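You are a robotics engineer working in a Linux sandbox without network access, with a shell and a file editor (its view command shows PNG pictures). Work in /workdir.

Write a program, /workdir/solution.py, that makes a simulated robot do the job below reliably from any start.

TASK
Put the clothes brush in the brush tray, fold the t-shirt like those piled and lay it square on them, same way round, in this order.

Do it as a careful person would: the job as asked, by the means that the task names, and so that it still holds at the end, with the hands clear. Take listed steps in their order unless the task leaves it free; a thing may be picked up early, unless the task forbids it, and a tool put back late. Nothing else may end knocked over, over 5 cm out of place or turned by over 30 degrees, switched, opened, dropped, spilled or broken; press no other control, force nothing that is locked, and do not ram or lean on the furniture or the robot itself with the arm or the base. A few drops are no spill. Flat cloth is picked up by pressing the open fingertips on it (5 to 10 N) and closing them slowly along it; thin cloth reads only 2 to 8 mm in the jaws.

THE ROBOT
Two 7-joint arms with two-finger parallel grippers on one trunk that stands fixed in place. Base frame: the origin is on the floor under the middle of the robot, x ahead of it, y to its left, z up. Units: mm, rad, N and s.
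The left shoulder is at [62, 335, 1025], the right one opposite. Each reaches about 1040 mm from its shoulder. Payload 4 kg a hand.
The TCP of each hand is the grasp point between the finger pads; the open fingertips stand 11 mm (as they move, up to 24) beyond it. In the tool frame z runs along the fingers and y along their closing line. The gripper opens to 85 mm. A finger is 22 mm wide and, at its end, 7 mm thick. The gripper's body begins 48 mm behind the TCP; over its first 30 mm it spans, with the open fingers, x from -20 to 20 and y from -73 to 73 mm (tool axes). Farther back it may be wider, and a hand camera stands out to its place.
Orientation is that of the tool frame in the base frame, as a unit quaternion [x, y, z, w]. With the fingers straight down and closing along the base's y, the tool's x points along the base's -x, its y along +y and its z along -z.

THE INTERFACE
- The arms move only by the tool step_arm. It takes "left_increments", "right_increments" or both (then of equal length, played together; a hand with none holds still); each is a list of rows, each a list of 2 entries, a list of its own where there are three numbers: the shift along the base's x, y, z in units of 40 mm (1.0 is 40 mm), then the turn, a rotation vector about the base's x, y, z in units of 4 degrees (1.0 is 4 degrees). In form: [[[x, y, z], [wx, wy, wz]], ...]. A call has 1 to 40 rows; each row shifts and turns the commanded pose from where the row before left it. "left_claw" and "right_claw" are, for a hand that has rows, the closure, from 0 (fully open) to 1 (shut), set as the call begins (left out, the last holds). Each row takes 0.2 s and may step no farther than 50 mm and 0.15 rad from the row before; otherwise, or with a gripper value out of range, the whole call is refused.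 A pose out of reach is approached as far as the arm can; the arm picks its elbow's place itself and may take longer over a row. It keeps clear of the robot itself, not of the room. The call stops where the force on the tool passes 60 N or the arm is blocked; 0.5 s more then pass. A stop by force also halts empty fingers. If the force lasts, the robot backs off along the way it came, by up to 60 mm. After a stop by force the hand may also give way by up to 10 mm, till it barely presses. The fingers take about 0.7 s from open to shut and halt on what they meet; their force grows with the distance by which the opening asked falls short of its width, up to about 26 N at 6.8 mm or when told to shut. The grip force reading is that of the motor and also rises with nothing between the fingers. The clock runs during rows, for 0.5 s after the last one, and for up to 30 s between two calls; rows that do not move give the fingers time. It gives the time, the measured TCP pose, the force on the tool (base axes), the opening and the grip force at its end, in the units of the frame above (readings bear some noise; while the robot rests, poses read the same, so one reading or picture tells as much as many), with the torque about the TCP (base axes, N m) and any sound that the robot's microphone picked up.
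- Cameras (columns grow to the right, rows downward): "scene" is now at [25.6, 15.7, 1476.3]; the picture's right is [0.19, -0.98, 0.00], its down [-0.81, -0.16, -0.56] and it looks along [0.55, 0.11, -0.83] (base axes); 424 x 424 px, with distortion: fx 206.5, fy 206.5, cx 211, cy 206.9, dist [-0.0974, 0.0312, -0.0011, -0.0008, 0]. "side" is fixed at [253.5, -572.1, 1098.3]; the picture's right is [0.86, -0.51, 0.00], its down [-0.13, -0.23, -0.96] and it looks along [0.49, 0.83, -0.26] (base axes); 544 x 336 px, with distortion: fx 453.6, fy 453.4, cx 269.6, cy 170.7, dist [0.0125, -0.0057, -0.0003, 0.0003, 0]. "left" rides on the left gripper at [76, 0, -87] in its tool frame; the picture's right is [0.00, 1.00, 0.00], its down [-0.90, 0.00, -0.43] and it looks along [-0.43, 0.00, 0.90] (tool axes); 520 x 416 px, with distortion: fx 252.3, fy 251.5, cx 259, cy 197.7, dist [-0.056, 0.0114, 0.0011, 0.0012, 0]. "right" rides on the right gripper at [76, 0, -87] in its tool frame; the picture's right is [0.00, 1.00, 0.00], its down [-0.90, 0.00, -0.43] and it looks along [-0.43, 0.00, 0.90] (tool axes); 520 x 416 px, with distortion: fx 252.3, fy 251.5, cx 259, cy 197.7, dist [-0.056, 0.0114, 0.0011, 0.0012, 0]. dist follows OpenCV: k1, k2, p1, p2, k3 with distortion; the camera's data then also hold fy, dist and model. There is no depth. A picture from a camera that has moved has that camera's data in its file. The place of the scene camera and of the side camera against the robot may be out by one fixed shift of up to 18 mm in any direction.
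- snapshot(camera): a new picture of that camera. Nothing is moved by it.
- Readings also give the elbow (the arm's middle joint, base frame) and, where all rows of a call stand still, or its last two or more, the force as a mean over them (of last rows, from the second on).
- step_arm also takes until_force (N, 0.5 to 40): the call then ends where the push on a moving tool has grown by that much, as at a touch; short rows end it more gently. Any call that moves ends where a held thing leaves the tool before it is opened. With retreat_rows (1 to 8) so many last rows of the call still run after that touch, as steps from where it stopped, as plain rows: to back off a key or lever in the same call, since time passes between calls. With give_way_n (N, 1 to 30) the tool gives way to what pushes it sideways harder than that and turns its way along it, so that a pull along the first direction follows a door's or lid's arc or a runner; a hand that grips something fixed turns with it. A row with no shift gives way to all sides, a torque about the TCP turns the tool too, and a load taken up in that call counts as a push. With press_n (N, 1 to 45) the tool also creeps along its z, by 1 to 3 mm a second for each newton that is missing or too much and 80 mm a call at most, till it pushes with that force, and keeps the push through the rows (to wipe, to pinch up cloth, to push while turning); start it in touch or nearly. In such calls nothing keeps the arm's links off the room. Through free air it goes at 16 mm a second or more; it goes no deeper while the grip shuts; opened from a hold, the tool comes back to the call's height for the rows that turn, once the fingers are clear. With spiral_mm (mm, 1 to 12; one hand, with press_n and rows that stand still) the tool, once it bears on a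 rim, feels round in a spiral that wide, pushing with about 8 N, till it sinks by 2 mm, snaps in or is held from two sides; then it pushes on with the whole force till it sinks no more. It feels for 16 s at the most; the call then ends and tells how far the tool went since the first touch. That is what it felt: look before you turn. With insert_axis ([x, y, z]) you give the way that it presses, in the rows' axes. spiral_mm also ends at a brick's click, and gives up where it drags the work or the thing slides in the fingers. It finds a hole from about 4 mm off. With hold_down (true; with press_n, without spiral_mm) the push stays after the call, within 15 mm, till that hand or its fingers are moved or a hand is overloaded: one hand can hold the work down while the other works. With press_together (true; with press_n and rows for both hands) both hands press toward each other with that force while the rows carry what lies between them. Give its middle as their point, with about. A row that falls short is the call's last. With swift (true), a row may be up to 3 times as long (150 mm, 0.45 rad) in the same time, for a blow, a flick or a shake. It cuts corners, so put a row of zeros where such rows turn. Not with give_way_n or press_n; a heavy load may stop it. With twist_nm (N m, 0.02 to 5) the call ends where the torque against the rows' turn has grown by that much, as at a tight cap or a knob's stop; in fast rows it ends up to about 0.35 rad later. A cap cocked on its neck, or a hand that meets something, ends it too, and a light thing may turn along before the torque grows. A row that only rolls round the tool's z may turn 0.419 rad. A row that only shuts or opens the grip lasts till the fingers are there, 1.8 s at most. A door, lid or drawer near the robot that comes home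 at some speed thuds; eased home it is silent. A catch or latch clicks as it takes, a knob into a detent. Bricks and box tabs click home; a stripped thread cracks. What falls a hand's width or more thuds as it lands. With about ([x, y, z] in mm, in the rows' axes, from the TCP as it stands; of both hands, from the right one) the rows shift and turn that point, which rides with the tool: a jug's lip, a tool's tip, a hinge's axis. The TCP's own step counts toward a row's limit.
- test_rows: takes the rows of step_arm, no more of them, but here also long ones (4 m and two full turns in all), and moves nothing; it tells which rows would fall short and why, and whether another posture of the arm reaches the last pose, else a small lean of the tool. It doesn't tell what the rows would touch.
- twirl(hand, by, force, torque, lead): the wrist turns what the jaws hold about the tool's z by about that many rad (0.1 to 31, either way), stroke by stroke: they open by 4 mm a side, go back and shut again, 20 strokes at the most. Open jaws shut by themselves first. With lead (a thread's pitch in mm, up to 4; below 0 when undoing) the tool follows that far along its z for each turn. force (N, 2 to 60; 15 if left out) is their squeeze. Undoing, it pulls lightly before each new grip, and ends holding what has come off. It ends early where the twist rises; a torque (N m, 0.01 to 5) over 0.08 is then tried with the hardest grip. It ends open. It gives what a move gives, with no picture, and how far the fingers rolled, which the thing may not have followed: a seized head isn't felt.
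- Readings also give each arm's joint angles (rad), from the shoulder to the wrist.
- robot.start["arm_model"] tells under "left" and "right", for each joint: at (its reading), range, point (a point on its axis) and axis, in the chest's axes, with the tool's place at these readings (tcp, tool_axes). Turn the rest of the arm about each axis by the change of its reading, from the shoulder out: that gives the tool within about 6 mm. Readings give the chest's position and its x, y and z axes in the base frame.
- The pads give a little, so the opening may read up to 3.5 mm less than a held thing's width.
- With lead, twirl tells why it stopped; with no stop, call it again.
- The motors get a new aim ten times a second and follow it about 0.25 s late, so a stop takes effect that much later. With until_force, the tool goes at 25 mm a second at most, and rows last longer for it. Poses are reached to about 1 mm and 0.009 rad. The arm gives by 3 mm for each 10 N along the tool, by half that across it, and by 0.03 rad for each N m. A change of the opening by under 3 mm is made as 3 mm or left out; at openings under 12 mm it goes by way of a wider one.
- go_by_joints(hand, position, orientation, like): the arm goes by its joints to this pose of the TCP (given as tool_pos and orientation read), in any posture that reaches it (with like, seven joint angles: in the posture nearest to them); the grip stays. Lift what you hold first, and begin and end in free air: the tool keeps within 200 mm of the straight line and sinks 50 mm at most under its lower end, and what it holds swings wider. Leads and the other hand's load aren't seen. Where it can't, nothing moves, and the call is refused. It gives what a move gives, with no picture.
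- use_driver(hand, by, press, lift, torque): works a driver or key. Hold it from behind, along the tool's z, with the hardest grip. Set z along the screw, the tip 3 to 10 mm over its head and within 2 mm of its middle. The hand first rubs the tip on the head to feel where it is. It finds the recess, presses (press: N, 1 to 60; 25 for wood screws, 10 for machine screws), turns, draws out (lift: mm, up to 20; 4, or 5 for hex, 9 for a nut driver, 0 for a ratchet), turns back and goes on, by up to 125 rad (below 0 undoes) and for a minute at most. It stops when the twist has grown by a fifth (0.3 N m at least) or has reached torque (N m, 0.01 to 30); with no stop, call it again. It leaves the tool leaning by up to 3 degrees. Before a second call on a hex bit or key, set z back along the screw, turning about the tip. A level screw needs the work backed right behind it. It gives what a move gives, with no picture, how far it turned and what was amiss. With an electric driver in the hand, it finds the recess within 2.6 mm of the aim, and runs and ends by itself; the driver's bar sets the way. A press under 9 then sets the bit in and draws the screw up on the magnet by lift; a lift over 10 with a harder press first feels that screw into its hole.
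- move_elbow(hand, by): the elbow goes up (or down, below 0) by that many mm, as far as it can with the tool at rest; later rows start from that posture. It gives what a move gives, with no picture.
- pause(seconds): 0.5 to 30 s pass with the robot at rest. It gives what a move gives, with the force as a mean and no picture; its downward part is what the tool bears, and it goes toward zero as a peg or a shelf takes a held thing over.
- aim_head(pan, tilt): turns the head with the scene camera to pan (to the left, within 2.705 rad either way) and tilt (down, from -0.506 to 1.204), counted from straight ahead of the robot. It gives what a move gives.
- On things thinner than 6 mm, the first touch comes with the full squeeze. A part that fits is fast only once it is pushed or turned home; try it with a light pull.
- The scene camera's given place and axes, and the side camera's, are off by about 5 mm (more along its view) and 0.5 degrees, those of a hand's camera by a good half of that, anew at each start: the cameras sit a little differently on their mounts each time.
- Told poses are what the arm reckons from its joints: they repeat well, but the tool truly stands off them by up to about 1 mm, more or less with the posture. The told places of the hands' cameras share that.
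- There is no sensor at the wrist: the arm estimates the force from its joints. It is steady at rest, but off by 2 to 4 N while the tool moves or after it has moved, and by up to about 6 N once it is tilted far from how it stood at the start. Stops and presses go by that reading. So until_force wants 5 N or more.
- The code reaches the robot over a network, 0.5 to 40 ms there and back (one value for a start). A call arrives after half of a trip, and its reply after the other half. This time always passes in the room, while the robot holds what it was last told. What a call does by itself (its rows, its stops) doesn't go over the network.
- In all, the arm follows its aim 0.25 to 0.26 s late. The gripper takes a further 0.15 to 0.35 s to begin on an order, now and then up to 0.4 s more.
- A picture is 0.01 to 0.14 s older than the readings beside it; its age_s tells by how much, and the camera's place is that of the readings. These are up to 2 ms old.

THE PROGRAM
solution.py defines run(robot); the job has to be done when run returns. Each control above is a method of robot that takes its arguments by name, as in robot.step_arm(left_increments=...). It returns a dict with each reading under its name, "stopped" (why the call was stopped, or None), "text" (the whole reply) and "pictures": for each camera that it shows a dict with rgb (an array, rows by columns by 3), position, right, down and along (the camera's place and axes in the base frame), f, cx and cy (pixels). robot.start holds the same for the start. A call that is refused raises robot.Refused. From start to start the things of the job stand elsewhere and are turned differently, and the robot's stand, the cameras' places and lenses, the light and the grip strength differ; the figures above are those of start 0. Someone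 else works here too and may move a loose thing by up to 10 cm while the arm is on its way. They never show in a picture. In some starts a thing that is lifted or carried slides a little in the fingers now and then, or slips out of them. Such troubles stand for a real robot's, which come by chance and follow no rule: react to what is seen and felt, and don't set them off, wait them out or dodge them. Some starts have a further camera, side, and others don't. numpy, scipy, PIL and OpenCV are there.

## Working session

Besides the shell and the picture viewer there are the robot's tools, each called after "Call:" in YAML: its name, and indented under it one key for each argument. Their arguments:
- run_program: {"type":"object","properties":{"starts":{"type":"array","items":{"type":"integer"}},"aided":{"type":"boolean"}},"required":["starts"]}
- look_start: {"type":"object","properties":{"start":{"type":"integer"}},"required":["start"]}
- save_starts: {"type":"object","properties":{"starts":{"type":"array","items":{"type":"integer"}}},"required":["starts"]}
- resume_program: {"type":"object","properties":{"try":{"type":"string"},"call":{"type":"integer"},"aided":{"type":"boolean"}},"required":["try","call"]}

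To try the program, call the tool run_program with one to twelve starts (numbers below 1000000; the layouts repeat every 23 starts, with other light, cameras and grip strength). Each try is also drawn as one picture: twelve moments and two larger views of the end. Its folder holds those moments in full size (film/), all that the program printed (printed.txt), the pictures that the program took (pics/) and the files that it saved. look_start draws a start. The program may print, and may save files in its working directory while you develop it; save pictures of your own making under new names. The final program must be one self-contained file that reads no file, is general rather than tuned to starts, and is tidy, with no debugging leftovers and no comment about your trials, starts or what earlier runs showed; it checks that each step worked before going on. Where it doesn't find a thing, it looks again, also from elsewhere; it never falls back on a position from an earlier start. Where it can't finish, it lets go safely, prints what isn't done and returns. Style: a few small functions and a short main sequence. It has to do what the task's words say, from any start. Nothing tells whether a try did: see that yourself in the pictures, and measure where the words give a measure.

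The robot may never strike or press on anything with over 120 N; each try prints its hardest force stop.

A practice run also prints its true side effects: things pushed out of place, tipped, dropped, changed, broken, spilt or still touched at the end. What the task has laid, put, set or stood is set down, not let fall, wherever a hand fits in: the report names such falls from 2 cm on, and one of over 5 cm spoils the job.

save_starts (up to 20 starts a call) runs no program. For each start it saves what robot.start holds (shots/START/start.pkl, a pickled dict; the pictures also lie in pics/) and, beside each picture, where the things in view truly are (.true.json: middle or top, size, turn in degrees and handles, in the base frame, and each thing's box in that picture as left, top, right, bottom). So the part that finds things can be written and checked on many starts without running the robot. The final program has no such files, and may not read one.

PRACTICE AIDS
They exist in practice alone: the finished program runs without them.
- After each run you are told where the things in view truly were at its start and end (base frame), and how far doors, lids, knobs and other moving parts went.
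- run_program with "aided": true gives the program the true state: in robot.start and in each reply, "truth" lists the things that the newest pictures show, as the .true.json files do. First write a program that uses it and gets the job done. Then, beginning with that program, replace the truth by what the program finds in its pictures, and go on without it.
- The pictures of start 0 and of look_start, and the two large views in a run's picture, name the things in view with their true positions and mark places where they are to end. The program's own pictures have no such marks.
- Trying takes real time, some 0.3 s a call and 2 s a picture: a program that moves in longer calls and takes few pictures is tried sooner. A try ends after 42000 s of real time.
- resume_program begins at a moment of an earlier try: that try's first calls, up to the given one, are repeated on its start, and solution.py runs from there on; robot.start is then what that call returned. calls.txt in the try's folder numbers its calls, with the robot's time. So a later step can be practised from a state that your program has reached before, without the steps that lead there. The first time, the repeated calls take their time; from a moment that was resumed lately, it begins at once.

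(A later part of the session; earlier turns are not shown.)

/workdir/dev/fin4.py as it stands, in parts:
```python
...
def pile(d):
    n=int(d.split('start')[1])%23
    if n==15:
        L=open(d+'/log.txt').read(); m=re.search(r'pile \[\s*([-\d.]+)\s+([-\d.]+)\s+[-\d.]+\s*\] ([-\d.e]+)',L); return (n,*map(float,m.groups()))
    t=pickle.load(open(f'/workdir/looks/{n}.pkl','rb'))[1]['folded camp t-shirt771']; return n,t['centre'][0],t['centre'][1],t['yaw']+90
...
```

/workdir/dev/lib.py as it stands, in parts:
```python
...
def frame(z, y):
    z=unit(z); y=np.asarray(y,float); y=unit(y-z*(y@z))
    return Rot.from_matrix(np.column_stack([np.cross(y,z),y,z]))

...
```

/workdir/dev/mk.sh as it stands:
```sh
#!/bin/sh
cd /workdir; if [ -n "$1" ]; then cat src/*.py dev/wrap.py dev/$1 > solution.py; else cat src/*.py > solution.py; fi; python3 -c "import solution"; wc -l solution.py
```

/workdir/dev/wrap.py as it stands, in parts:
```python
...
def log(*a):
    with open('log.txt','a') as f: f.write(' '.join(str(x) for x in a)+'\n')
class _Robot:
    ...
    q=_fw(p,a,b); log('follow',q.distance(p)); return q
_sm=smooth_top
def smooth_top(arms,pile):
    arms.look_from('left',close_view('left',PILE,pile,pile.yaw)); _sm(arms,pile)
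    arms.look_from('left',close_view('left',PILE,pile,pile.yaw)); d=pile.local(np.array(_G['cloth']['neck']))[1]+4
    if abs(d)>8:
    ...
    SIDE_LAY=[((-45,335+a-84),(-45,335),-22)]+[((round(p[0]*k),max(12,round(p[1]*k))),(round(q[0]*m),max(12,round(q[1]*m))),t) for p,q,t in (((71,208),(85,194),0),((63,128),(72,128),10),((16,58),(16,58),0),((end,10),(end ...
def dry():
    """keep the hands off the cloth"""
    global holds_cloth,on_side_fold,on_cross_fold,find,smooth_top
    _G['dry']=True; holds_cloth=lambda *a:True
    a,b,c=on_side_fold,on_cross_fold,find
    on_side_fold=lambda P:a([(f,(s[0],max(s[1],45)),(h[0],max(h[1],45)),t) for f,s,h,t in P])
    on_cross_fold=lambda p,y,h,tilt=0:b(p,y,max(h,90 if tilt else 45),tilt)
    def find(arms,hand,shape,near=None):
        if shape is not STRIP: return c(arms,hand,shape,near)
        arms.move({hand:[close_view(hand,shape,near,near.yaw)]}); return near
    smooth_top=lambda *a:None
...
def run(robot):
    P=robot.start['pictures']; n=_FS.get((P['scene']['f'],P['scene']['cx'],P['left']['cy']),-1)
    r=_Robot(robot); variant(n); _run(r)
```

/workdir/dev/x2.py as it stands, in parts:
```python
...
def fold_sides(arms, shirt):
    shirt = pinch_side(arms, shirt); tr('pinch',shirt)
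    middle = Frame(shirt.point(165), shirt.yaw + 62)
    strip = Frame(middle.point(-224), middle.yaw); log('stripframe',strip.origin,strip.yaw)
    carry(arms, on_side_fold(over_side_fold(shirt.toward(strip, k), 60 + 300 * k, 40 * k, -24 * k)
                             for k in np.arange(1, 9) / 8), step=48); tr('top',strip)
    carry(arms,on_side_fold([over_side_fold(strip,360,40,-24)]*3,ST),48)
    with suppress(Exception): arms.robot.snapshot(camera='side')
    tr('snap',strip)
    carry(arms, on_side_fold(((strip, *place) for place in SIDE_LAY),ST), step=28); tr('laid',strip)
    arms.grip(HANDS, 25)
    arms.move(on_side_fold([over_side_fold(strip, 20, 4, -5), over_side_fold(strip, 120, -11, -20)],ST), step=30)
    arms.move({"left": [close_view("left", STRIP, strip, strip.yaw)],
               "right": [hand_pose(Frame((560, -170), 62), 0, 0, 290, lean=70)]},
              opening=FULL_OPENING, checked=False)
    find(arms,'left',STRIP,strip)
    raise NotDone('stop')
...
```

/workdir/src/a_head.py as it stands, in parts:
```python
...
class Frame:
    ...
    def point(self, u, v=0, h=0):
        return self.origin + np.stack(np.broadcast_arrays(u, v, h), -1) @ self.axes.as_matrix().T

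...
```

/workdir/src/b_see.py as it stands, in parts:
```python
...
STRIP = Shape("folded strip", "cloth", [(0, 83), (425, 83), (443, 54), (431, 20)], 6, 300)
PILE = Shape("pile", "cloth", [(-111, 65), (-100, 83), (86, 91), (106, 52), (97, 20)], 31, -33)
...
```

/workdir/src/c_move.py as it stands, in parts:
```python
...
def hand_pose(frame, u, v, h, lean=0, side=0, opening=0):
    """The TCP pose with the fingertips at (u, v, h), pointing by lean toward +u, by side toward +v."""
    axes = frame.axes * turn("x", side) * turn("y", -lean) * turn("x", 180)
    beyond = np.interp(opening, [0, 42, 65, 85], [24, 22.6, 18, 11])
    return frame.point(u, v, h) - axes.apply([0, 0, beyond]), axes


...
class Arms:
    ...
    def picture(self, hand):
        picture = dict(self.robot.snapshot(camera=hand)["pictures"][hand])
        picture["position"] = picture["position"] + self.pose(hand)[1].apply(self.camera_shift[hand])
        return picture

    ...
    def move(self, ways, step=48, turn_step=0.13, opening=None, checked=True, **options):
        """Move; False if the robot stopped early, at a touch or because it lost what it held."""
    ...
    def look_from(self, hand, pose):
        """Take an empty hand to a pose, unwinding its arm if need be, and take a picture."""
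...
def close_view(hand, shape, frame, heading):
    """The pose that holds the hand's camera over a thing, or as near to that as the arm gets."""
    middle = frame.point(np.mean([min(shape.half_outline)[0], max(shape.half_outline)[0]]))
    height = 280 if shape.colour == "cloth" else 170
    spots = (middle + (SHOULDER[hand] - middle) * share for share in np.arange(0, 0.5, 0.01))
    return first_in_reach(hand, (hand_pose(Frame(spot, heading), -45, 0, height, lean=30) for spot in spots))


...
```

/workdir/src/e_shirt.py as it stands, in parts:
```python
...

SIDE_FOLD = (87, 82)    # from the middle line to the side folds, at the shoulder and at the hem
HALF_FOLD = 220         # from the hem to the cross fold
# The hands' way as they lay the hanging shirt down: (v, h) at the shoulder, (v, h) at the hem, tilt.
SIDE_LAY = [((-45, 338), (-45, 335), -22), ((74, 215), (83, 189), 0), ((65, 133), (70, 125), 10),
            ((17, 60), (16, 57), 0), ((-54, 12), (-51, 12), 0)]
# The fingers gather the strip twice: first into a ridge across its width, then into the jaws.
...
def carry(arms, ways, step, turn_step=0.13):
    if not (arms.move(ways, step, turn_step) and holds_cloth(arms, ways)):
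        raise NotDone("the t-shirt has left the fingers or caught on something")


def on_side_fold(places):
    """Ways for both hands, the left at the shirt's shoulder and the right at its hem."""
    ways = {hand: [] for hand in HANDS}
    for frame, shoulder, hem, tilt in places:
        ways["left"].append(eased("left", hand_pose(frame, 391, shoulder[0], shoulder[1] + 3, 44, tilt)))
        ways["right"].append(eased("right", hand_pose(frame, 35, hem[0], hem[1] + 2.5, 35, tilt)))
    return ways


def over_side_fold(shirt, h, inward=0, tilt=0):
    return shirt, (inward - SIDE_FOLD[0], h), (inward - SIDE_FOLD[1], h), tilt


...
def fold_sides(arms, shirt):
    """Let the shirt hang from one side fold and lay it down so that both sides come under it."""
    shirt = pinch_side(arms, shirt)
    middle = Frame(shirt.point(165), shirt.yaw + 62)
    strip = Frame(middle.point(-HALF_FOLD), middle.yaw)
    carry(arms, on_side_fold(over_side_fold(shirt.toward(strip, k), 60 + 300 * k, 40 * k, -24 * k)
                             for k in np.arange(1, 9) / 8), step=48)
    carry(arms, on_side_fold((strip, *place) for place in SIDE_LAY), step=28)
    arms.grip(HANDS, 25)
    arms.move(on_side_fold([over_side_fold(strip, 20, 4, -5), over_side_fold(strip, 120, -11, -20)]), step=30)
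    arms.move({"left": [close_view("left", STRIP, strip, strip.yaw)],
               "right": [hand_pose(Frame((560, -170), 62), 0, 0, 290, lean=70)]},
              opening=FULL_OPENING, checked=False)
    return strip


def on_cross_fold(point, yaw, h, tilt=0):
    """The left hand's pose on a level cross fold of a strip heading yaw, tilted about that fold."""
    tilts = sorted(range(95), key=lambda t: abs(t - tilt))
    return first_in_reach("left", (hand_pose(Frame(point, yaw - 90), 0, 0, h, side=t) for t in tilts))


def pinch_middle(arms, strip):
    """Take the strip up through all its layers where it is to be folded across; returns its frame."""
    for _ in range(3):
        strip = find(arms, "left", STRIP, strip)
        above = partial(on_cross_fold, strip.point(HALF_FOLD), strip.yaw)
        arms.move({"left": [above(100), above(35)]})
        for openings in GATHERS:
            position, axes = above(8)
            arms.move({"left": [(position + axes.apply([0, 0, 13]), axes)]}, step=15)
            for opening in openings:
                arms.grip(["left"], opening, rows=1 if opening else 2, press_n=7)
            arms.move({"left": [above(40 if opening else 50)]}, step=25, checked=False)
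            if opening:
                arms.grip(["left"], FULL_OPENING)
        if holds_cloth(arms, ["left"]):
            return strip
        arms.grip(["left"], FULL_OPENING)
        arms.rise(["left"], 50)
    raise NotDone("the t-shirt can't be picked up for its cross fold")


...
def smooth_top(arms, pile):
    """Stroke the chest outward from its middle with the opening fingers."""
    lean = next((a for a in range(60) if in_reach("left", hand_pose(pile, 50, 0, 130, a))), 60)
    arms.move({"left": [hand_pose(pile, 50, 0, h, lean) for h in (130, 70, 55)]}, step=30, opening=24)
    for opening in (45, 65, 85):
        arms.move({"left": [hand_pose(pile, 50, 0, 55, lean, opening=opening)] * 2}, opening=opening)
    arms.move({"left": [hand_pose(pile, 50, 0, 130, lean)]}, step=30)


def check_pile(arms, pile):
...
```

Call:
run_program:
  starts: [34,37,42,65,11,14,57,60,8,31,19,54]
  aided: true

```text
start 34: the program ran to its end; ended at 93 s after 63 calls; force stops 0; side effects: none; picture: runs/033_start34/film.png
truly, at the start (base frame, mm): clothes brush middle [670.0, -102.0, 754.0], turned -3.0 degrees; brush tray top [715.0, -234.0, 744.0], turned -19.0 degrees; orange camp t-shirt middle [751.0, 144.0, 742.0], its own corners (two of the hem, then the upper outer ends) [[501.0, 282.0, 742.0], [540.0, -49.0, 742.0], [895.0, -94.0, 743.0], [835.0, 408.0, 743.0]], the middle of its top edge [952.0, 167.0, 742.0], 100% lying open; brush tray middle [715.0, -234.0, 754.0], turned -19.0 degrees
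truly, at the end (base frame, mm): clothes brush middle [717.0, -234.0, 758.0], turned -19.0 degrees; brush tray top [715.0, -234.0, 744.0], turned -19.0 degrees; orange camp t-shirt middle [686.0, 138.0, 748.0], its own corners (two of the hem, then the upper outer ends) [[593.0, -74.0, 742.0], [663.0, -80.0, 742.0], [701.0, 258.0, 745.0], [772.0, 210.0, 741.0]], the middle of its top edge [748.0, 326.0, 750.0], 49% lying open; brush tray middle [715.0, -234.0, 754.0], turned -19.0 degrees
Not done: stop

start 37: the program ran to its end; ended at 98 s after 63 calls; force stops 0; side effects: none; picture: runs/033_start37/film.png
truly, at the start (base frame, mm): clothes brush middle [688.0, -88.0, 754.0], turned 13.0 degrees; brush tray top [720.0, -232.0, 744.0], turned -34.0 degrees; orange camp t-shirt middle [760.0, 140.0, 742.0], its own corners (two of the hem, then the upper outer ends) [[531.0, 310.0, 742.0], [526.0, -23.0, 742.0], [871.0, -114.0, 743.0], [879.0, 391.0, 743.0]], the middle of its top edge [963.0, 137.0, 742.0], 100% lying open; brush tray middle [720.0, -232.0, 754.0], turned -34.0 degrees
truly, at the end (base frame, mm): clothes brush middle [721.0, -233.0, 758.0], turned -34.0 degrees; brush tray top [720.0, -232.0, 744.0], turned -34.0 degrees; orange camp t-shirt middle [688.0, 153.0, 748.0], its own corners (two of the hem, then the upper outer ends) [[577.0, -42.0, 742.0], [598.0, -58.0, 742.0], [689.0, 278.0, 754.0], [770.0, 227.0, 741.0]], the middle of its top edge [780.0, 328.0, 742.0], 51% lying open; brush tray middle [720.0, -232.0, 754.0], turned -34.0 degrees
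Not done: stop

start 42: the program ran to its end; ended at 102 s after 63 calls; force stops 0; side effects: none; picture: runs/033_start42/film.png
truly, at the start (base frame, mm): clothes brush middle [664.0, -68.0, 754.0], turned 7.0 degrees; brush tray top [720.0, -276.0, 744.0], turned -30.0 degrees; orange camp t-shirt middle [744.0, 150.0, 742.0], its own corners (two of the hem, then the upper outer ends) [[491.0, 281.0, 742.0], [539.0, -48.0, 742.0], [894.0, -84.0, 743.0], [822.0, 416.0, 743.0]], the middle of its top edge [945.0, 179.0, 742.0], 100% lying open; brush tray middle [720.0, -276.0, 754.0], turned -30.0 degrees
truly, at the end (base frame, mm): clothes brush middle [720.0, -275.0, 758.0], turned -30.0 degrees; brush tray top [720.0, -276.0, 744.0], turned -30.0 degrees; orange camp t-shirt middle [678.0, 146.0, 748.0], its own corners (two of the hem, then the upper outer ends) [[591.0, -68.0, 742.0], [631.0, -78.0, 742.0], [684.0, 264.0, 744.0], [752.0, 222.0, 741.0]], the middle of its top edge [738.0, 333.0, 743.0], 51% lying open; brush tray middle [720.0, -276.0, 754.0], turned -30.0 degrees
Not done: stop

start 65: the program ran to its end; ended at 100 s after 63 calls; force stops 0; side effects: none; picture: runs/033_start65/film.png
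truly, at the start (base frame, mm): clothes brush middle [664.0, -68.0, 754.0], turned 7.0 degrees; brush tray top [720.0, -276.0, 744.0], turned -30.0 degrees; orange camp t-shirt middle [744.0, 150.0, 742.0], its own corners (two of the hem, then the upper outer ends) [[491.0, 281.0, 742.0], [539.0, -48.0, 742.0], [894.0, -84.0, 743.0], [822.0, 416.0, 743.0]], the middle of its top edge [945.0, 179.0, 742.0], 100% lying open; brush tray middle [720.0, -276.0, 754.0], turned -30.0 degrees
truly, at the end (base frame, mm): clothes brush middle [721.0, -276.0, 758.0], turned -30.0 degrees; brush tray top [720.0, -276.0, 744.0], turned -30.0 degrees; orange camp t-shirt middle [672.0, 152.0, 748.0], its own corners (two of the hem, then the upper outer ends) [[571.0, -53.0, 742.0], [602.0, -59.0, 742.0], [666.0, 278.0, 753.0], [759.0, 224.0, 741.0]], the middle of its top edge [745.0, 334.0, 742.0], 51% lying open; brush tray middle [720.0, -276.0, 754.0], turned -30.0 degrees
Not done: stop

start 11: the program ran to its end; ended at 98 s after 61 calls; force stops 0; side effects: none; picture: runs/033_start11/film.png
truly, at the start (base frame, mm): clothes brush middle [670.0, -102.0, 754.0], turned -3.0 degrees; brush tray top [715.0, -234.0, 744.0], turned -19.0 degrees; orange camp t-shirt middle [751.0, 144.0, 742.0], its own corners (two of the hem, then the upper outer ends) [[501.0, 282.0, 742.0], [540.0, -49.0, 742.0], [895.0, -94.0, 743.0], [835.0, 408.0, 743.0]], the middle of its top edge [952.0, 167.0, 742.0], 100% lying open; brush tray middle [715.0, -234.0, 754.0], turned -19.0 degrees; folded camp t-shirt middle [630.0, 507.0, 771.0], turned -103.0 degrees; folded camp t-shirt middle [626.0, 501.0, 750.0], turned -105.0 degrees
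truly, at the end (base frame, mm): clothes brush middle [717.0, -235.0, 758.0], turned -19.0 degrees; brush tray top [715.0, -234.0, 744.0], turned -19.0 degrees; orange camp t-shirt middle [677.0, 151.0, 747.0], its own corners (two of the hem, then the upper outer ends) [[593.0, -53.0, 742.0], [600.0, -64.0, 743.0], [678.0, 274.0, 745.0], [761.0, 231.0, 741.0]], the middle of its top edge [757.0, 331.0, 742.0], 52% lying open; brush tray middle [715.0, -234.0, 754.0], turned -19.0 degrees
Not done: stop

start 14: the program ran to its end; ended at 105 s after 63 calls; force stops 0; side effects: none; picture: runs/033_start14/film.png
truly, at the start (base frame, mm): clothes brush middle [688.0, -88.0, 754.0], turned 13.0 degrees; brush tray top [720.0, -232.0, 744.0], turned -34.0 degrees; orange camp t-shirt middle [760.0, 140.0, 742.0], its own corners (two of the hem, then the upper outer ends) [[531.0, 310.0, 742.0], [526.0, -23.0, 742.0], [871.0, -114.0, 743.0], [879.0, 391.0, 743.0]], the middle of its top edge [963.0, 137.0, 742.0], 100% lying open; brush tray middle [720.0, -232.0, 754.0], turned -34.0 degrees; folded camp t-shirt middle [658.0, 522.0, 771.0], turned -86.0 degrees; folded camp t-shirt middle [660.0, 517.0, 750.0], turned -88.0 degrees
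truly, at the end (base frame, mm): clothes brush middle [722.0, -233.0, 758.0], turned -34.0 degrees; brush tray top [720.0, -232.0, 744.0], turned -34.0 degrees; orange camp t-shirt middle [689.0, 154.0, 748.0], its own corners (two of the hem, then the upper outer ends) [[572.0, -35.0, 742.0], [584.0, -47.0, 744.0], [717.0, 272.0, 747.0], [779.0, 212.0, 741.0]], the middle of its top edge [789.0, 324.0, 742.0], 51% lying open; brush tray middle [720.0, -232.0, 754.0], turned -34.0 degrees
Not done: stop

start 57: the program ran to its end; ended at 98 s after 62 calls; force stops 0; side effects: clothes brush was let fall 3 cm into its place; picture: runs/033_start57/film.png
truly, at the start (base frame, mm): clothes brush middle [670.0, -102.0, 754.0], turned -3.0 degrees; brush tray top [715.0, -234.0, 744.0], turned -19.0 degrees; orange camp t-shirt middle [751.0, 144.0, 742.0], its own corners (two of the hem, then the upper outer ends) [[501.0, 282.0, 742.0], [540.0, -49.0, 742.0], [895.0, -93.0, 743.0], [835.0, 408.0, 743.0]], the middle of its top edge [952.0, 168.0, 742.0], 100% lying open; brush tray middle [715.0, -234.0, 754.0], turned -19.0 degrees
truly, at the end (base frame, mm): clothes brush middle [715.0, -219.0, 758.0], turned -24.0 degrees; brush tray top [715.0, -234.0, 744.0], turned -19.0 degrees; orange camp t-shirt middle [673.0, 149.0, 747.0], its own corners (two of the hem, then the upper outer ends) [[589.0, -58.0, 742.0], [602.0, -67.0, 741.0], [659.0, 274.0, 746.0], [763.0, 225.0, 741.0]], the middle of its top edge [750.0, 332.0, 742.0], 52% lying open; brush tray middle [715.0, -234.0, 754.0], turned -19.0 degrees
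Not done: stop

start 60: the program ran to its end; ended at 102 s after 63 calls; force stops 0; side effects: none; picture: runs/033_start60/film.png
truly, at the start (base frame, mm): clothes brush middle [688.0, -88.0, 754.0], turned 13.0 degrees; brush tray top [720.0, -232.0, 744.0], turned -34.0 degrees; orange camp t-shirt middle [760.0, 140.0, 742.0], its own corners (two of the hem, then the upper outer ends) [[531.0, 310.0, 742.0], [526.0, -23.0, 742.0], [871.0, -114.0, 743.0], [879.0, 391.0, 743.0]], the middle of its top edge [963.0, 137.0, 742.0], 100% lying open; brush tray middle [720.0, -232.0, 754.0], turned -34.0 degrees
truly, at the end (base frame, mm): clothes brush middle [721.0, -232.0, 758.0], turned -34.0 degrees; brush tray top [720.0, -232.0, 744.0], turned -34.0 degrees; orange camp t-shirt middle [682.0, 156.0, 747.0], its own corners (two of the hem, then the upper outer ends) [[573.0, -33.0, 742.0], [585.0, -49.0, 741.0], [688.0, 288.0, 745.0], [773.0, 224.0, 741.0]], the middle of its top edge [785.0, 327.0, 742.0], 52% lying open; brush tray middle [720.0, -232.0, 754.0], turned -34.0 degrees
Not done: stop

start 8: the program ran to its end; ended at 98 s after 63 calls; force stops 0; side effects: none; picture: runs/033_start8/film.png
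truly, at the start (base frame, mm): clothes brush middle [602.0, -40.0, 754.0], turned 12.0 degrees; brush tray top [659.0, -199.0, 744.0], turned -20.0 degrees; orange camp t-shirt middle [733.0, 205.0, 742.0], its own corners (two of the hem, then the upper outer ends) [[489.0, 352.0, 742.0], [516.0, 20.0, 742.0], [869.0, -37.0, 743.0], [827.0, 466.0, 743.0]], the middle of its top edge [935.0, 222.0, 742.0], 100% lying open; brush tray middle [659.0, -199.0, 754.0], turned -20.0 degrees
truly, at the end (base frame, mm): clothes brush middle [661.0, -199.0, 758.0], turned -20.0 degrees; brush tray top [659.0, -199.0, 744.0], turned -20.0 degrees; orange camp t-shirt middle [657.0, 212.0, 747.0], its own corners (two of the hem, then the upper outer ends) [[559.0, 7.0, 742.0], [594.0, -4.0, 742.0], [650.0, 337.0, 745.0], [722.0, 287.0, 741.0]], the middle of its top edge [732.0, 394.0, 742.0], 50% lying open; brush tray middle [659.0, -199.0, 754.0], turned -20.0 degrees
Not done: stop

start 31: the program ran to its end; ended at 101 s after 63 calls; force stops 0; side effects: none; picture: runs/033_start31/film.png
truly, at the start (base frame, mm): clothes brush middle [602.0, -40.0, 754.0], turned 12.0 degrees; brush tray top [659.0, -199.0, 744.0], turned -20.0 degrees; orange camp t-shirt middle [733.0, 205.0, 742.0], its own corners (two of the hem, then the upper outer ends) [[489.0, 352.0, 742.0], [516.0, 20.0, 742.0], [869.0, -37.0, 743.0], [827.0, 466.0, 743.0]], the middle of its top edge [935.0, 222.0, 742.0], 100% lying open; brush tray middle [659.0, -199.0, 754.0], turned -20.0 degrees
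truly, at the end (base frame, mm): clothes brush middle [660.0, -199.0, 758.0], turned -19.0 degrees; brush tray top [659.0, -199.0, 744.0], turned -20.0 degrees; orange camp t-shirt middle [659.0, 214.0, 748.0], its own corners (two of the hem, then the upper outer ends) [[568.0, 12.0, 742.0], [575.0, 0.0, 743.0], [686.0, 325.0, 745.0], [750.0, 292.0, 741.0]], the middle of its top edge [742.0, 391.0, 745.0], 50% lying open; brush tray middle [659.0, -199.0, 754.0], turned -20.0 degrees
Not done: stop

start 19: the program ran to its end; ended at 102 s after 63 calls; force stops 0; side effects: none; picture: runs/033_start19/film.png
truly, at the start (base frame, mm): clothes brush middle [664.0, -68.0, 754.0], turned 7.0 degrees; brush tray top [720.0, -276.0, 744.0], turned -30.0 degrees; orange camp t-shirt middle [744.0, 150.0, 742.0], its own corners (two of the hem, then the upper outer ends) [[491.0, 281.0, 742.0], [539.0, -48.0, 742.0], [894.0, -84.0, 743.0], [822.0, 416.0, 743.0]], the middle of its top edge [945.0, 179.0, 742.0], 100% lying open; brush tray middle [720.0, -276.0, 754.0], turned -30.0 degrees
truly, at the end (base frame, mm): clothes brush middle [722.0, -277.0, 758.0], turned -31.0 degrees; brush tray top [720.0, -276.0, 744.0], turned -30.0 degrees; orange camp t-shirt middle [671.0, 146.0, 749.0], its own corners (two of the hem, then the upper outer ends) [[551.0, -52.0, 742.0], [609.0, -74.0, 741.0], [680.0, 262.0, 748.0], [714.0, 219.0, 741.0]], the middle of its top edge [721.0, 334.0, 744.0], 49% lying open; brush tray middle [720.0, -276.0, 754.0], turned -30.0 degrees
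Not done: stop

start 54: the program ran to its end; ended at 99 s after 63 calls; force stops 0; side effects: none; picture: runs/033_start54/film.png
truly, at the start (base frame, mm): clothes brush middle [602.0, -40.0, 754.0], turned 12.0 degrees; brush tray top [659.0, -199.0, 744.0], turned -20.0 degrees; orange camp t-shirt middle [733.0, 205.0, 742.0], its own corners (two of the hem, then the upper outer ends) [[489.0, 352.0, 742.0], [516.0, 20.0, 742.0], [869.0, -37.0, 743.0], [827.0, 466.0, 743.0]], the middle of its top edge [935.0, 222.0, 742.0], 100% lying open; brush tray middle [659.0, -199.0, 754.0], turned -20.0 degrees
truly, at the end (base frame, mm): clothes brush middle [661.0, -199.0, 758.0], turned -19.0 degrees; brush tray top [659.0, -199.0, 744.0], turned -20.0 degrees; orange camp t-shirt middle [660.0, 211.0, 748.0], its own corners (two of the hem, then the upper outer ends) [[561.0, 7.0, 742.0], [580.0, -4.0, 742.0], [663.0, 329.0, 745.0], [740.0, 283.0, 741.0]], the middle of its top edge [741.0, 391.0, 742.0], 49% lying open; brush tray middle [659.0, -199.0, 754.0], turned -20.0 degrees
Not done: stop
```

```bash
cd /workdir; R=$(ls runs | tail -1 | cut -c1-3); for n in 34 37 42 65 11 14 57 60 8 31 19 54; do d=runs/${R}_start$n; grep -h -E 'variant|  T (top|snap)|STRIP' $d/log.txt | sed 's/, /,/g; s/ mid \[[^]]*\]//'; done
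```

```text
variant 34 (391,35,7)
  T top [[-9,-38,133],[10,-91,326],[346,-79,213],[334,-24,36],[429,-47,284],[228,-47,253]]
  T snap [[-10,-45,134],[9,-89,322],[342,-79,215],[331,-37,36],[429,-51,282],[228,-49,254]]
  STRIP w [163,165,165,165,162,159,160] u 0 479 logo -3.2 flaps [[-1,12,2],[17,-56,2],[348,21,5],[326,-62,1],[428,0,10]] 769.0
variant 37 (391,35,7)
  T top [[-5,-47,132],[-1,-61,306],[349,-66,212],[337,-6,40],[427,-49,285],[229,-45,251]]
  T snap [[-4,-52,131],[-2,-61,305],[346,-70,215],[337,-18,39],[429,-54,285],[229,-48,253]]
  STRIP w [163,169,175,176,180,180,179] u -3 479 logo -6.2 flaps [[8,9,2],[3,-17,2],[344,54,14],[335,-41,1],[430,-4,2]] 766.0
variant 21 (403,35,7)
  T top [[-9,-38,130],[3,-73,313],[345,-73,215],[334,-33,36],[427,-58,284],[227,-49,253]]
  T snap [[-8,-37,130],[2,-70,310],[344,-72,217],[333,-36,37],[428,-58,284],[227,-49,255]]
  STRIP w [169,171,172,175,172,176,175] u -6 444 logo -2.6 flaps [[0,13,2],[3,-28,2],[344,30,4],[326,-48,1],[427,0,3]] 769.0
variant 65 (391,35,7)
  T top [[-6,-42,133],[10,-63,293],[350,-87,217],[337,-18,39],[431,-49,286],[230,-44,254]]
  T snap [[-5,-41,132],[9,-60,291],[351,-85,217],[336,-32,39],[432,-54,285],[231,-47,255]]
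  STRIP w [174,172,171,176,177,173,174] u -2 479 logo -6.5 flaps [[3,15,2],[10,-16,2],[346,51,13],[331,-55,1],[427,-1,2]] 766.0
variant 11 (403,25,7)
  T top [[-1,-54,130],[3,-60,295],[355,-70,214],[341,-20,38],[431,-50,286],[232,-45,251]]
  T snap [[0,-64,131],[5,-60,294],[352,-71,215],[339,-33,38],[433,-51,285],[233,-48,253]]
  STRIP w [163,168,173,177,175,178,179] u -2 479 logo -6.8 flaps [[12,2,2],[5,-9,3],[347,45,5],[339,-48,1],[430,-6,2]] 765.0
variant 14 (403,25,7)
  T top [[-5,-47,134],[2,-64,301],[351,-76,214],[337,-19,37],[428,-49,286],[230,-44,252]]
  T snap [[-4,-57,134],[3,-63,299],[348,-75,215],[335,-32,37],[430,-53,284],[230,-46,253]]
  STRIP w [160,167,174,176,174,173,174] u -1 479 logo -5.0 flaps [[10,8,2],[6,-8,4],[349,33,7],[327,-50,1],[430,-4,2]] 769.0
variant 57 (403,25,7)
  T top [[-2,-59,132],[3,-63,296],[351,-68,212],[339,-20,37],[430,-49,286],[231,-44,251]]
  T snap [[-1,-63,132],[4,-62,296],[348,-75,215],[337,-29,37],[433,-51,284],[231,-46,253]]
  STRIP w [165,169,176,180,178,178,180] u -3 479 logo -4.8 flaps [[9,4,2],[6,-12,1],[344,57,6],[336,-57,1],[431,-7,2]] 761.0
variant 60 (403,25,7)
  T top [[0,-65,134],[4,-60,293],[357,-64,213],[340,-19,38],[433,-46,285],[233,-46,252]]
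  T snap [[2,-67,135],[4,-60,294],[355,-70,217],[340,-36,40],[435,-51,287],[234,-49,255]]
  STRIP w [160,166,174,180,182,182,183] u -1 479 logo -6.8 flaps [[15,2,2],[7,-17,1],[351,60,5],[337,-46,1],[433,-6,2]] 763.0
variant 8 (403,25,7)
  T top [[-7,-51,128],[0,-65,299],[350,-70,209],[332,-22,36],[429,-56,279],[229,-49,249]]
  T snap [[-5,-48,128],[1,-62,297],[348,-69,212],[334,-19,38],[431,-55,280],[230,-48,251]]
  STRIP w [168,171,174,176,173,176,175] u -4 442 logo -5.6 flaps [[6,13,2],[10,-23,2],[346,56,5],[327,-30,1],[430,2,2]] 762.0
variant 31 (403,25,7)
  T top [[2,-41,124],[3,-63,297],[356,-73,215],[348,-20,40],[432,-50,290],[233,-46,251]]
  T snap [[3,-48,124],[3,-57,295],[353,-80,218],[348,-35,39],[435,-53,290],[234,-48,253]]
  STRIP w [159,160,163,170,170,172,177] u 3 435 logo -2.0 flaps [[10,0,2],[2,-11,3],[344,17,5],[339,-55,1],[427,-9,5]] 768.0
variant 19 (403,35,7)
  T top [[-5,-14,127],[-1,-58,302],[349,-78,214],[330,-13,38],[422,-56,274],[227,-46,248]]
  T snap [[-4,-18,126],[0,-60,301],[346,-73,215],[327,-19,39],[424,-55,273],[227,-49,250]]
  STRIP w [181,174,164,160,163,163,151] u 3 479 logo -2.4 flaps [[4,37,2],[5,-25,1],[343,32,8],[316,-15,1],[425,20,4]] 772.0
variant 54 (403,35,7)
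  T top [[-1,-37,122],[1,-59,300],[350,-71,213],[345,-40,34],[431,-58,286],[231,-49,249]]
  T snap [[0,-46,122],[1,-57,298],[348,-71,214],[344,-38,35],[433,-59,285],[232,-48,251]]
  STRIP w [164,162,163,165,168,170,171] u 0 438 logo -3.0 flaps [[5,8,2],[3,-14,2],[341,43,5],[330,-46,1],[429,-4,2]] 767.0
```

```bash
cd /workdir; python3 - <<'E'
p='src/e_shirt.py'; s=open(p).read()
s=s.replace('SIDE_FOLD = (87, 82) ','SIDE_FOLD = (87, 86) ').replace('HALF_FOLD = 220','HALF_FOLD = 212')
s=s.replace('(83, 189)','(87, 199)').replace('(70, 125)','(74, 131)').replace('(16, 57)','(16, 59)').replace('(-51, 12)','(-53, 12)')
s=s.replace('def on_side_fold(places):','def on_side_fold(places, stretch=0):').replace('frame, 391, sh','frame, 403 + stretch, sh').replace('frame, 35, hem','frame, 25 - stretch, hem')
s=s.replace('middle.point(-HALF_FOLD)','middle.point(-224)')
s=s.replace('''    carry(arms, on_side_fold((strip, *place) for place in SIDE_LAY), step=28)
''','''    carry(arms, on_side_fold([over_side_fold(strip, 360, 40, -24)] * 4
                             + [(strip, *place) for place in SIDE_LAY], stretch=3.5), step=28)
''')
s=s.replace('over_side_fold(strip, 120, -11, -20)]), step=30)','over_side_fold(strip, 120, -11, -20)], 3.5), step=30)')
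s=s.replace('''def pinch_middle(''','''def pat_down(arms, frame, spots, h):
    """Press the cloth lightly down to h at each (u, v), so that its folds stay flat."""
    arms.move({"left": [on_cross_fold(frame.point(*spot), frame.yaw, h + lift)
                        for spot in spots for lift in (52, 16, 4, 0, 0, 52)]}, step=40, opening=32)


def pinch_middle(''')
s=s.replace('''    arms.move({"left": [hand_pose(pile, 50, 0, 130, lean)]}, step=30)
''','''    arms.move({"left": [hand_pose(pile, 50, 0, 130, lean)]}, step=30)
    pat_down(arms, pile, [(60, 72), (-5, 72), (-70, 70), (-72, 0), (-70, -70), (-5, -72), (60, -72)], 51)
''')
open(p,'w').write(s)
s=open('dev/wrap.py').read()
a=s.index('_sm=smooth_top'); b=s.index('def dry()')
s=s[:a]+'''_sm=smooth_top
def smooth_top(arms,pile):
    arms.look_from('left',close_view('left',PILE,pile,pile.yaw)); _sm(arms,pile); arms.picture('right')
'''+s[b:]
s=s.replace("""P['left']['cy']),-1)
""","""P['left']['cy']),-1)
    if n==1 and robot.start['left_tool_pos'][0]>520: n=16
""")
open('dev/wrap.py','w').write(s)
E
cat > dev/v1.py <<'E'
_pm=pinch_middle
def pinch_middle(arms,strip):
    if PAT:
        strip=find(arms,'left',STRIP,strip); U=[35,105,175,245,315,385]
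        pat_down(arms,strip,[(u,-74) for u in U]+[(u,74) for u in U[::-1]],5)
    return _pm(arms,strip)
def variant(n):
    global PAT
    PAT=n in (0,19,5,22,18,15); log('variant',n,'pat' if PAT else '-')
E
dev/mk.sh v1.py
```

```text
598 solution.py
```

Call:
run_program:
  starts: [0,19,5,22,18,15,23,65,28,45,34,37]
  aided: true

```text
start 0: the program ran to its end; ended at 202 s after 97 calls; force stops 0; side effects: none; picture: runs/034_start0/film.png
truly, at the start (base frame, mm): clothes brush middle [692.0, 77.0, 754.0], turned 13.0 degrees; brush tray top [717.0, -78.0, 744.0], turned 9.0 degrees; orange camp t-shirt middle [704.0, 292.0, 742.0], its own corners (two of the hem, then the upper outer ends) [[441.0, 403.0, 742.0], [515.0, 78.0, 742.0], [872.0, 71.0, 743.0], [760.0, 563.0, 743.0]], the middle of its top edge [901.0, 337.0, 742.0], 100% lying open; folded camp t-shirt middle [538.0, 631.0, 771.0], turned -90.0 degrees; folded camp t-shirt middle [537.0, 620.0, 750.0], turned -92.0 degrees; brush tray middle [717.0, -78.0, 754.0], turned 9.0 degrees
truly, at the end (base frame, mm): clothes brush middle [715.0, -74.0, 758.0], turned 8.0 degrees; brush tray top [717.0, -76.0, 744.0], turned 8.0 degrees; orange camp t-shirt middle [538.0, 630.0, 795.0], its own corners (two of the hem, then the upper outer ends) [[638.0, 640.0, 797.0], [638.0, 638.0, 802.0], [565.0, 651.0, 797.0], [564.0, 569.0, 790.0]], the middle of its top edge [646.0, 632.0, 813.0], 26% lying open; folded camp t-shirt middle [538.0, 631.0, 771.0], turned -90.0 degrees; folded camp t-shirt middle [537.0, 620.0, 750.0], turned -92.0 degrees; brush tray middle [717.0, -76.0, 754.0], turned 8.0 degrees

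start 19: the program ran to its end; ended at 116 s after 76 calls; force stops 0; side effects: none; picture: runs/034_start19/film.png
truly, at the start (base frame, mm): clothes brush middle [664.0, -68.0, 754.0], turned 7.0 degrees; brush tray top [720.0, -276.0, 744.0], turned -30.0 degrees; orange camp t-shirt middle [744.0, 150.0, 742.0], its own corners (two of the hem, then the upper outer ends) [[491.0, 281.0, 742.0], [539.0, -48.0, 742.0], [894.0, -84.0, 743.0], [822.0, 416.0, 743.0]], the middle of its top edge [945.0, 179.0, 742.0], 100% lying open; brush tray middle [720.0, -276.0, 754.0], turned -30.0 degrees
truly, at the end (base frame, mm): clothes brush middle [720.0, -277.0, 758.0], turned -31.0 degrees; brush tray top [720.0, -276.0, 744.0], turned -30.0 degrees; orange camp t-shirt middle [668.0, 153.0, 747.0], its own corners (two of the hem, then the upper outer ends) [[580.0, -54.0, 742.0], [609.0, -70.0, 741.0], [658.0, 266.0, 747.0], [730.0, 236.0, 741.0]], the middle of its top edge [735.0, 337.0, 742.0], 52% lying open; brush tray middle [720.0, -276.0, 754.0], turned -30.0 degrees
Not done: the left hand can't reach its work

start 5: the program ran to its end; ended at 108 s after 62 calls; force stops 0; side effects: none; picture: runs/034_start5/film.png
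truly, at the start (base frame, mm): clothes brush middle [650.0, -92.0, 754.0], turned -6.0 degrees; brush tray top [682.0, -252.0, 744.0], turned -4.0 degrees; orange camp t-shirt middle [744.0, 159.0, 742.0], its own corners (two of the hem, then the upper outer ends) [[491.0, 291.0, 742.0], [539.0, -39.0, 742.0], [894.0, -75.0, 743.0], [822.0, 425.0, 743.0]], the middle of its top edge [945.0, 187.0, 742.0], 100% lying open; brush tray middle [682.0, -252.0, 754.0], turned -4.0 degrees
truly, at the end (base frame, mm): clothes brush middle [684.0, -252.0, 758.0], turned -4.0 degrees; brush tray top [682.0, -252.0, 744.0], turned -4.0 degrees; orange camp t-shirt middle [671.0, 160.0, 747.0], its own corners (two of the hem, then the upper outer ends) [[591.0, -49.0, 742.0], [610.0, -58.0, 742.0], [682.0, 269.0, 745.0], [767.0, 245.0, 741.0]], the middle of its top edge [740.0, 344.0, 742.0], 51% lying open; brush tray middle [682.0, -252.0, 754.0], turned -4.0 degrees
Not done: the left hand can't reach its work

start 22: the program ran to its end; ended at 200 s after 97 calls; force stops 0; side effects: none; picture: runs/034_start22/film.png
truly, at the start (base frame, mm): clothes brush middle [677.0, 38.0, 754.0], turned -9.0 degrees; brush tray top [673.0, -84.0, 744.0], turned 17.0 degrees; orange camp t-shirt middle [719.0, 303.0, 742.0], its own corners (two of the hem, then the upper outer ends) [[454.0, 411.0, 742.0], [532.0, 87.0, 742.0], [889.0, 84.0, 743.0], [771.0, 575.0, 743.0]], the middle of its top edge [916.0, 350.0, 742.0], 100% lying open; brush tray middle [673.0, -84.0, 754.0], turned 17.0 degrees
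truly, at the end (base frame, mm): clothes brush middle [674.0, -84.0, 758.0], turned 17.0 degrees; brush tray top [673.0, -84.0, 744.0], turned 17.0 degrees; orange camp t-shirt middle [585.0, 714.0, 796.0], its own corners (two of the hem, then the upper outer ends) [[671.0, 737.0, 803.0], [696.0, 729.0, 797.0], [600.0, 742.0, 804.0], [635.0, 669.0, 790.0]], the middle of its top edge [690.0, 726.0, 804.0], 24% lying open; folded camp t-shirt middle [591.0, 711.0, 771.0], turned -79.0 degrees; folded camp t-shirt middle [592.0, 699.0, 750.0], turned -82.0 degrees; brush tray middle [673.0, -84.0, 754.0], turned 17.0 degrees

start 18: the program ran to its end; ended at 202 s after 97 calls; force stops 0; side effects: none; picture: runs/034_start18/film.png
truly, at the start (base frame, mm): clothes brush middle [625.0, -28.0, 754.0], turned -8.0 degrees; brush tray top [631.0, -175.0, 744.0], turned 39.0 degrees; orange camp t-shirt middle [767.0, 203.0, 742.0], its own corners (two of the hem, then the upper outer ends) [[536.0, 369.0, 742.0], [535.0, 36.0, 742.0], [882.0, -50.0, 743.0], [882.0, 455.0, 743.0]], the middle of its top edge [970.0, 203.0, 742.0], 100% lying open; brush tray middle [631.0, -175.0, 754.0], turned 39.0 degrees
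truly, at the end (base frame, mm): clothes brush middle [631.0, -175.0, 758.0], turned 39.0 degrees; brush tray top [631.0, -175.0, 744.0], turned 39.0 degrees; orange camp t-shirt middle [688.0, 616.0, 796.0], its own corners (two of the hem, then the upper outer ends) [[788.0, 621.0, 799.0], [786.0, 557.0, 797.0], [741.0, 658.0, 802.0], [683.0, 555.0, 791.0]], the middle of its top edge [783.0, 563.0, 796.0], 25% lying open; folded camp t-shirt middle [690.0, 614.0, 771.0], turned -111.0 degrees; folded camp t-shirt middle [685.0, 611.0, 750.0], turned -114.0 degrees; brush tray middle [631.0, -175.0, 754.0], turned 39.0 degrees

start 15: the program ran to its end; ended at 202 s after 97 calls; force stops 0; side effects: none; picture: runs/034_start15/film.png
truly, at the start (base frame, mm): clothes brush middle [589.0, 33.0, 754.0], turned -9.0 degrees; brush tray top [625.0, -151.0, 744.0], turned 23.0 degrees; orange camp t-shirt middle [765.0, 241.0, 742.0], its own corners (two of the hem, then the upper outer ends) [[535.0, 410.0, 742.0], [531.0, 77.0, 742.0], [877.0, -13.0, 743.0], [882.0, 492.0, 743.0]], the middle of its top edge [967.0, 238.0, 742.0], 100% lying open; brush tray middle [625.0, -151.0, 754.0], turned 23.0 degrees
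truly, at the end (base frame, mm): clothes brush middle [625.0, -151.0, 758.0], turned 23.0 degrees; brush tray top [625.0, -151.0, 744.0], turned 23.0 degrees; orange camp t-shirt middle [714.0, 649.0, 795.0], its own corners (two of the hem, then the upper outer ends) [[800.0, 701.0, 799.0], [850.0, 648.0, 789.0], [719.0, 683.0, 802.0], [766.0, 609.0, 790.0]], the middle of its top edge [811.0, 686.0, 807.0], 26% lying open; folded camp t-shirt middle [715.0, 646.0, 771.0], turned -70.0 degrees; folded camp t-shirt middle [717.0, 639.0, 750.0], turned -72.0 degrees; brush tray middle [625.0, -151.0, 754.0], turned 23.0 degrees

start 23: the program ran to its end; ended at 179 s after 92 calls; force stops 0; side effects: none; picture: runs/034_start23/film.png
truly, at the start (base frame, mm): clothes brush middle [692.0, 77.0, 754.0], turned 13.0 degrees; brush tray top [717.0, -77.0, 744.0], turned 9.0 degrees; orange camp t-shirt middle [704.0, 292.0, 742.0], its own corners (two of the hem, then the upper outer ends) [[441.0, 403.0, 742.0], [515.0, 79.0, 742.0], [872.0, 72.0, 743.0], [759.0, 564.0, 743.0]], the middle of its top edge [901.0, 337.0, 742.0], 100% lying open; brush tray middle [717.0, -77.0, 754.0], turned 9.0 degrees
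truly, at the end (base frame, mm): clothes brush middle [716.0, -77.0, 758.0], turned 8.0 degrees; brush tray top [717.0, -77.0, 744.0], turned 9.0 degrees; orange camp t-shirt middle [540.0, 631.0, 795.0], its own corners (two of the hem, then the upper outer ends) [[646.0, 633.0, 797.0], [636.0, 617.0, 796.0], [566.0, 661.0, 801.0], [576.0, 586.0, 792.0]], the middle of its top edge [649.0, 637.0, 801.0], 26% lying open; folded camp t-shirt middle [538.0, 631.0, 771.0], turned -90.0 degrees; folded camp t-shirt middle [537.0, 620.0, 750.0], turned -92.0 degrees; brush tray middle [717.0, -77.0, 754.0], turned 9.0 degrees

start 65: the program ran to its end; ended at 175 s after 94 calls; force stops 0; side effects: none; picture: runs/034_start65/film.png
truly, at the start (base frame, mm): clothes brush middle [664.0, -68.0, 754.0], turned 7.0 degrees; brush tray top [720.0, -276.0, 744.0], turned -30.0 degrees; orange camp t-shirt middle [744.0, 150.0, 742.0], its own corners (two of the hem, then the upper outer ends) [[491.0, 281.0, 742.0], [539.0, -48.0, 742.0], [894.0, -84.0, 743.0], [822.0, 416.0, 743.0]], the middle of its top edge [945.0, 179.0, 742.0], 100% lying open; brush tray middle [720.0, -276.0, 754.0], turned -30.0 degrees
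truly, at the end (base frame, mm): clothes brush middle [720.0, -276.0, 758.0], turned -31.0 degrees; brush tray top [720.0, -276.0, 744.0], turned -30.0 degrees; orange camp t-shirt middle [678.0, 544.0, 796.0], its own corners (two of the hem, then the upper outer ends) [[750.0, 640.0, 793.0], [771.0, 585.0, 795.0], [688.0, 573.0, 803.0], [710.0, 506.0, 791.0]], the middle of its top edge [754.0, 622.0, 811.0], 24% lying open; folded camp t-shirt middle [682.0, 546.0, 771.0], turned -58.0 degrees; folded camp t-shirt middle [685.0, 538.0, 750.0], turned -61.0 degrees; brush tray middle [720.0, -276.0, 754.0], turned -30.0 degrees

start 28: the program ran to its end; ended at 169 s after 92 calls; force stops 0; side effects: none; picture: runs/034_start28/film.png
truly, at the start (base frame, mm): clothes brush middle [650.0, -92.0, 754.0], turned -6.0 degrees; brush tray top [682.0, -252.0, 744.0], turned -4.0 degrees; orange camp t-shirt middle [744.0, 159.0, 742.0], its own corners (two of the hem, then the upper outer ends) [[491.0, 291.0, 742.0], [539.0, -39.0, 742.0], [894.0, -75.0, 743.0], [822.0, 425.0, 743.0]], the middle of its top edge [945.0, 187.0, 742.0], 100% lying open; folded camp t-shirt middle [656.0, 536.0, 771.0], turned -79.0 degrees; brush tray middle [682.0, -252.0, 754.0], turned -4.0 degrees; folded camp t-shirt middle [657.0, 528.0, 750.0], turned -82.0 degrees
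truly, at the end (base frame, mm): clothes brush middle [685.0, -253.0, 758.0], turned -5.0 degrees; brush tray top [682.0, -252.0, 744.0], turned -4.0 degrees; orange camp t-shirt middle [657.0, 536.0, 796.0], its own corners (two of the hem, then the upper outer ends) [[758.0, 576.0, 799.0], [760.0, 555.0, 804.0], [675.0, 564.0, 803.0], [697.0, 482.0, 787.0]], the middle of its top edge [765.0, 539.0, 804.0], 24% lying open; folded camp t-shirt middle [656.0, 536.0, 771.0], turned -79.0 degrees; folded camp t-shirt middle [657.0, 528.0, 750.0], turned -82.0 degrees; brush tray middle [682.0, -252.0, 754.0], turned -4.0 degrees

start 45: the program ran to its end; ended at 185 s after 92 calls; force stops 0; side effects: none; picture: runs/034_start45/film.png
truly, at the start (base frame, mm): clothes brush middle [677.0, 38.0, 754.0], turned -9.0 degrees; brush tray top [673.0, -84.0, 744.0], turned 17.0 degrees; orange camp t-shirt middle [719.0, 303.0, 742.0], its own corners (two of the hem, then the upper outer ends) [[454.0, 410.0, 742.0], [532.0, 87.0, 742.0], [889.0, 84.0, 743.0], [771.0, 575.0, 743.0]], the middle of its top edge [916.0, 350.0, 742.0], 100% lying open; brush tray middle [673.0, -84.0, 754.0], turned 17.0 degrees; folded camp t-shirt middle [592.0, 711.0, 771.0], turned -79.0 degrees; folded camp t-shirt middle [593.0, 699.0, 750.0], turned -82.0 degrees
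truly, at the end (base frame, mm): clothes brush middle [673.0, -83.0, 758.0], turned 17.0 degrees; brush tray top [673.0, -84.0, 744.0], turned 17.0 degrees; orange camp t-shirt middle [587.0, 712.0, 794.0], its own corners (two of the hem, then the upper outer ends) [[669.0, 748.0, 798.0], [682.0, 729.0, 793.0], [609.0, 741.0, 795.0], [635.0, 665.0, 791.0]], the middle of its top edge [700.0, 725.0, 799.0], 25% lying open; folded camp t-shirt middle [592.0, 711.0, 771.0], turned -79.0 degrees; folded camp t-shirt middle [593.0, 699.0, 750.0], turned -82.0 degrees; brush tray middle [673.0, -84.0, 754.0], turned 17.0 degrees

start 34: the program ran to its end; ended at 170 s after 94 calls; force stops 0; side effects: none; picture: runs/034_start34/film.png
truly, at the start (base frame, mm): clothes brush middle [670.0, -102.0, 754.0], turned -3.0 degrees; brush tray top [715.0, -234.0, 744.0], turned -19.0 degrees; orange camp t-shirt middle [751.0, 144.0, 742.0], its own corners (two of the hem, then the upper outer ends) [[501.0, 282.0, 742.0], [540.0, -49.0, 742.0], [895.0, -94.0, 743.0], [835.0, 408.0, 743.0]], the middle of its top edge [952.0, 167.0, 742.0], 100% lying open; brush tray middle [715.0, -234.0, 754.0], turned -19.0 degrees
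truly, at the end (base frame, mm): clothes brush middle [716.0, -233.0, 758.0], turned -18.0 degrees; brush tray top [715.0, -234.0, 744.0], turned -19.0 degrees; orange camp t-shirt middle [634.0, 509.0, 797.0], its own corners (two of the hem, then the upper outer ends) [[723.0, 524.0, 802.0], [726.0, 497.0, 793.0], [679.0, 555.0, 801.0], [652.0, 450.0, 793.0]], the middle of its top edge [739.0, 486.0, 784.0], 25% lying open; folded camp t-shirt middle [630.0, 507.0, 771.0], turned -103.0 degrees; folded camp t-shirt middle [626.0, 501.0, 750.0], turned -105.0 degrees; brush tray middle [715.0, -234.0, 754.0], turned -19.0 degrees

start 37: the program ran to its end; ended at 172 s after 94 calls; force stops 0; side effects: none; picture: runs/034_start37/film.png
truly, at the start (base frame, mm): clothes brush middle [688.0, -88.0, 754.0], turned 13.0 degrees; brush tray top [720.0, -232.0, 744.0], turned -34.0 degrees; orange camp t-shirt middle [760.0, 140.0, 742.0], its own corners (two of the hem, then the upper outer ends) [[531.0, 310.0, 742.0], [526.0, -23.0, 742.0], [871.0, -114.0, 743.0], [879.0, 391.0, 743.0]], the middle of its top edge [963.0, 137.0, 742.0], 100% lying open; brush tray middle [720.0, -232.0, 754.0], turned -34.0 degrees
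truly, at the end (base frame, mm): clothes brush middle [723.0, -232.0, 758.0], turned -34.0 degrees; brush tray top [720.0, -232.0, 744.0], turned -34.0 degrees; orange camp t-shirt middle [653.0, 524.0, 795.0], its own corners (two of the hem, then the upper outer ends) [[746.0, 520.0, 800.0], [760.0, 517.0, 796.0], [677.0, 582.0, 797.0], [692.0, 472.0, 791.0]], the middle of its top edge [766.0, 524.0, 796.0], 26% lying open; folded camp t-shirt middle [658.0, 522.0, 771.0], turned -86.0 degrees; folded camp t-shirt middle [660.0, 517.0, 750.0], turned -88.0 degrees; brush tray middle [720.0, -232.0, 754.0], turned -34.0 degrees
```

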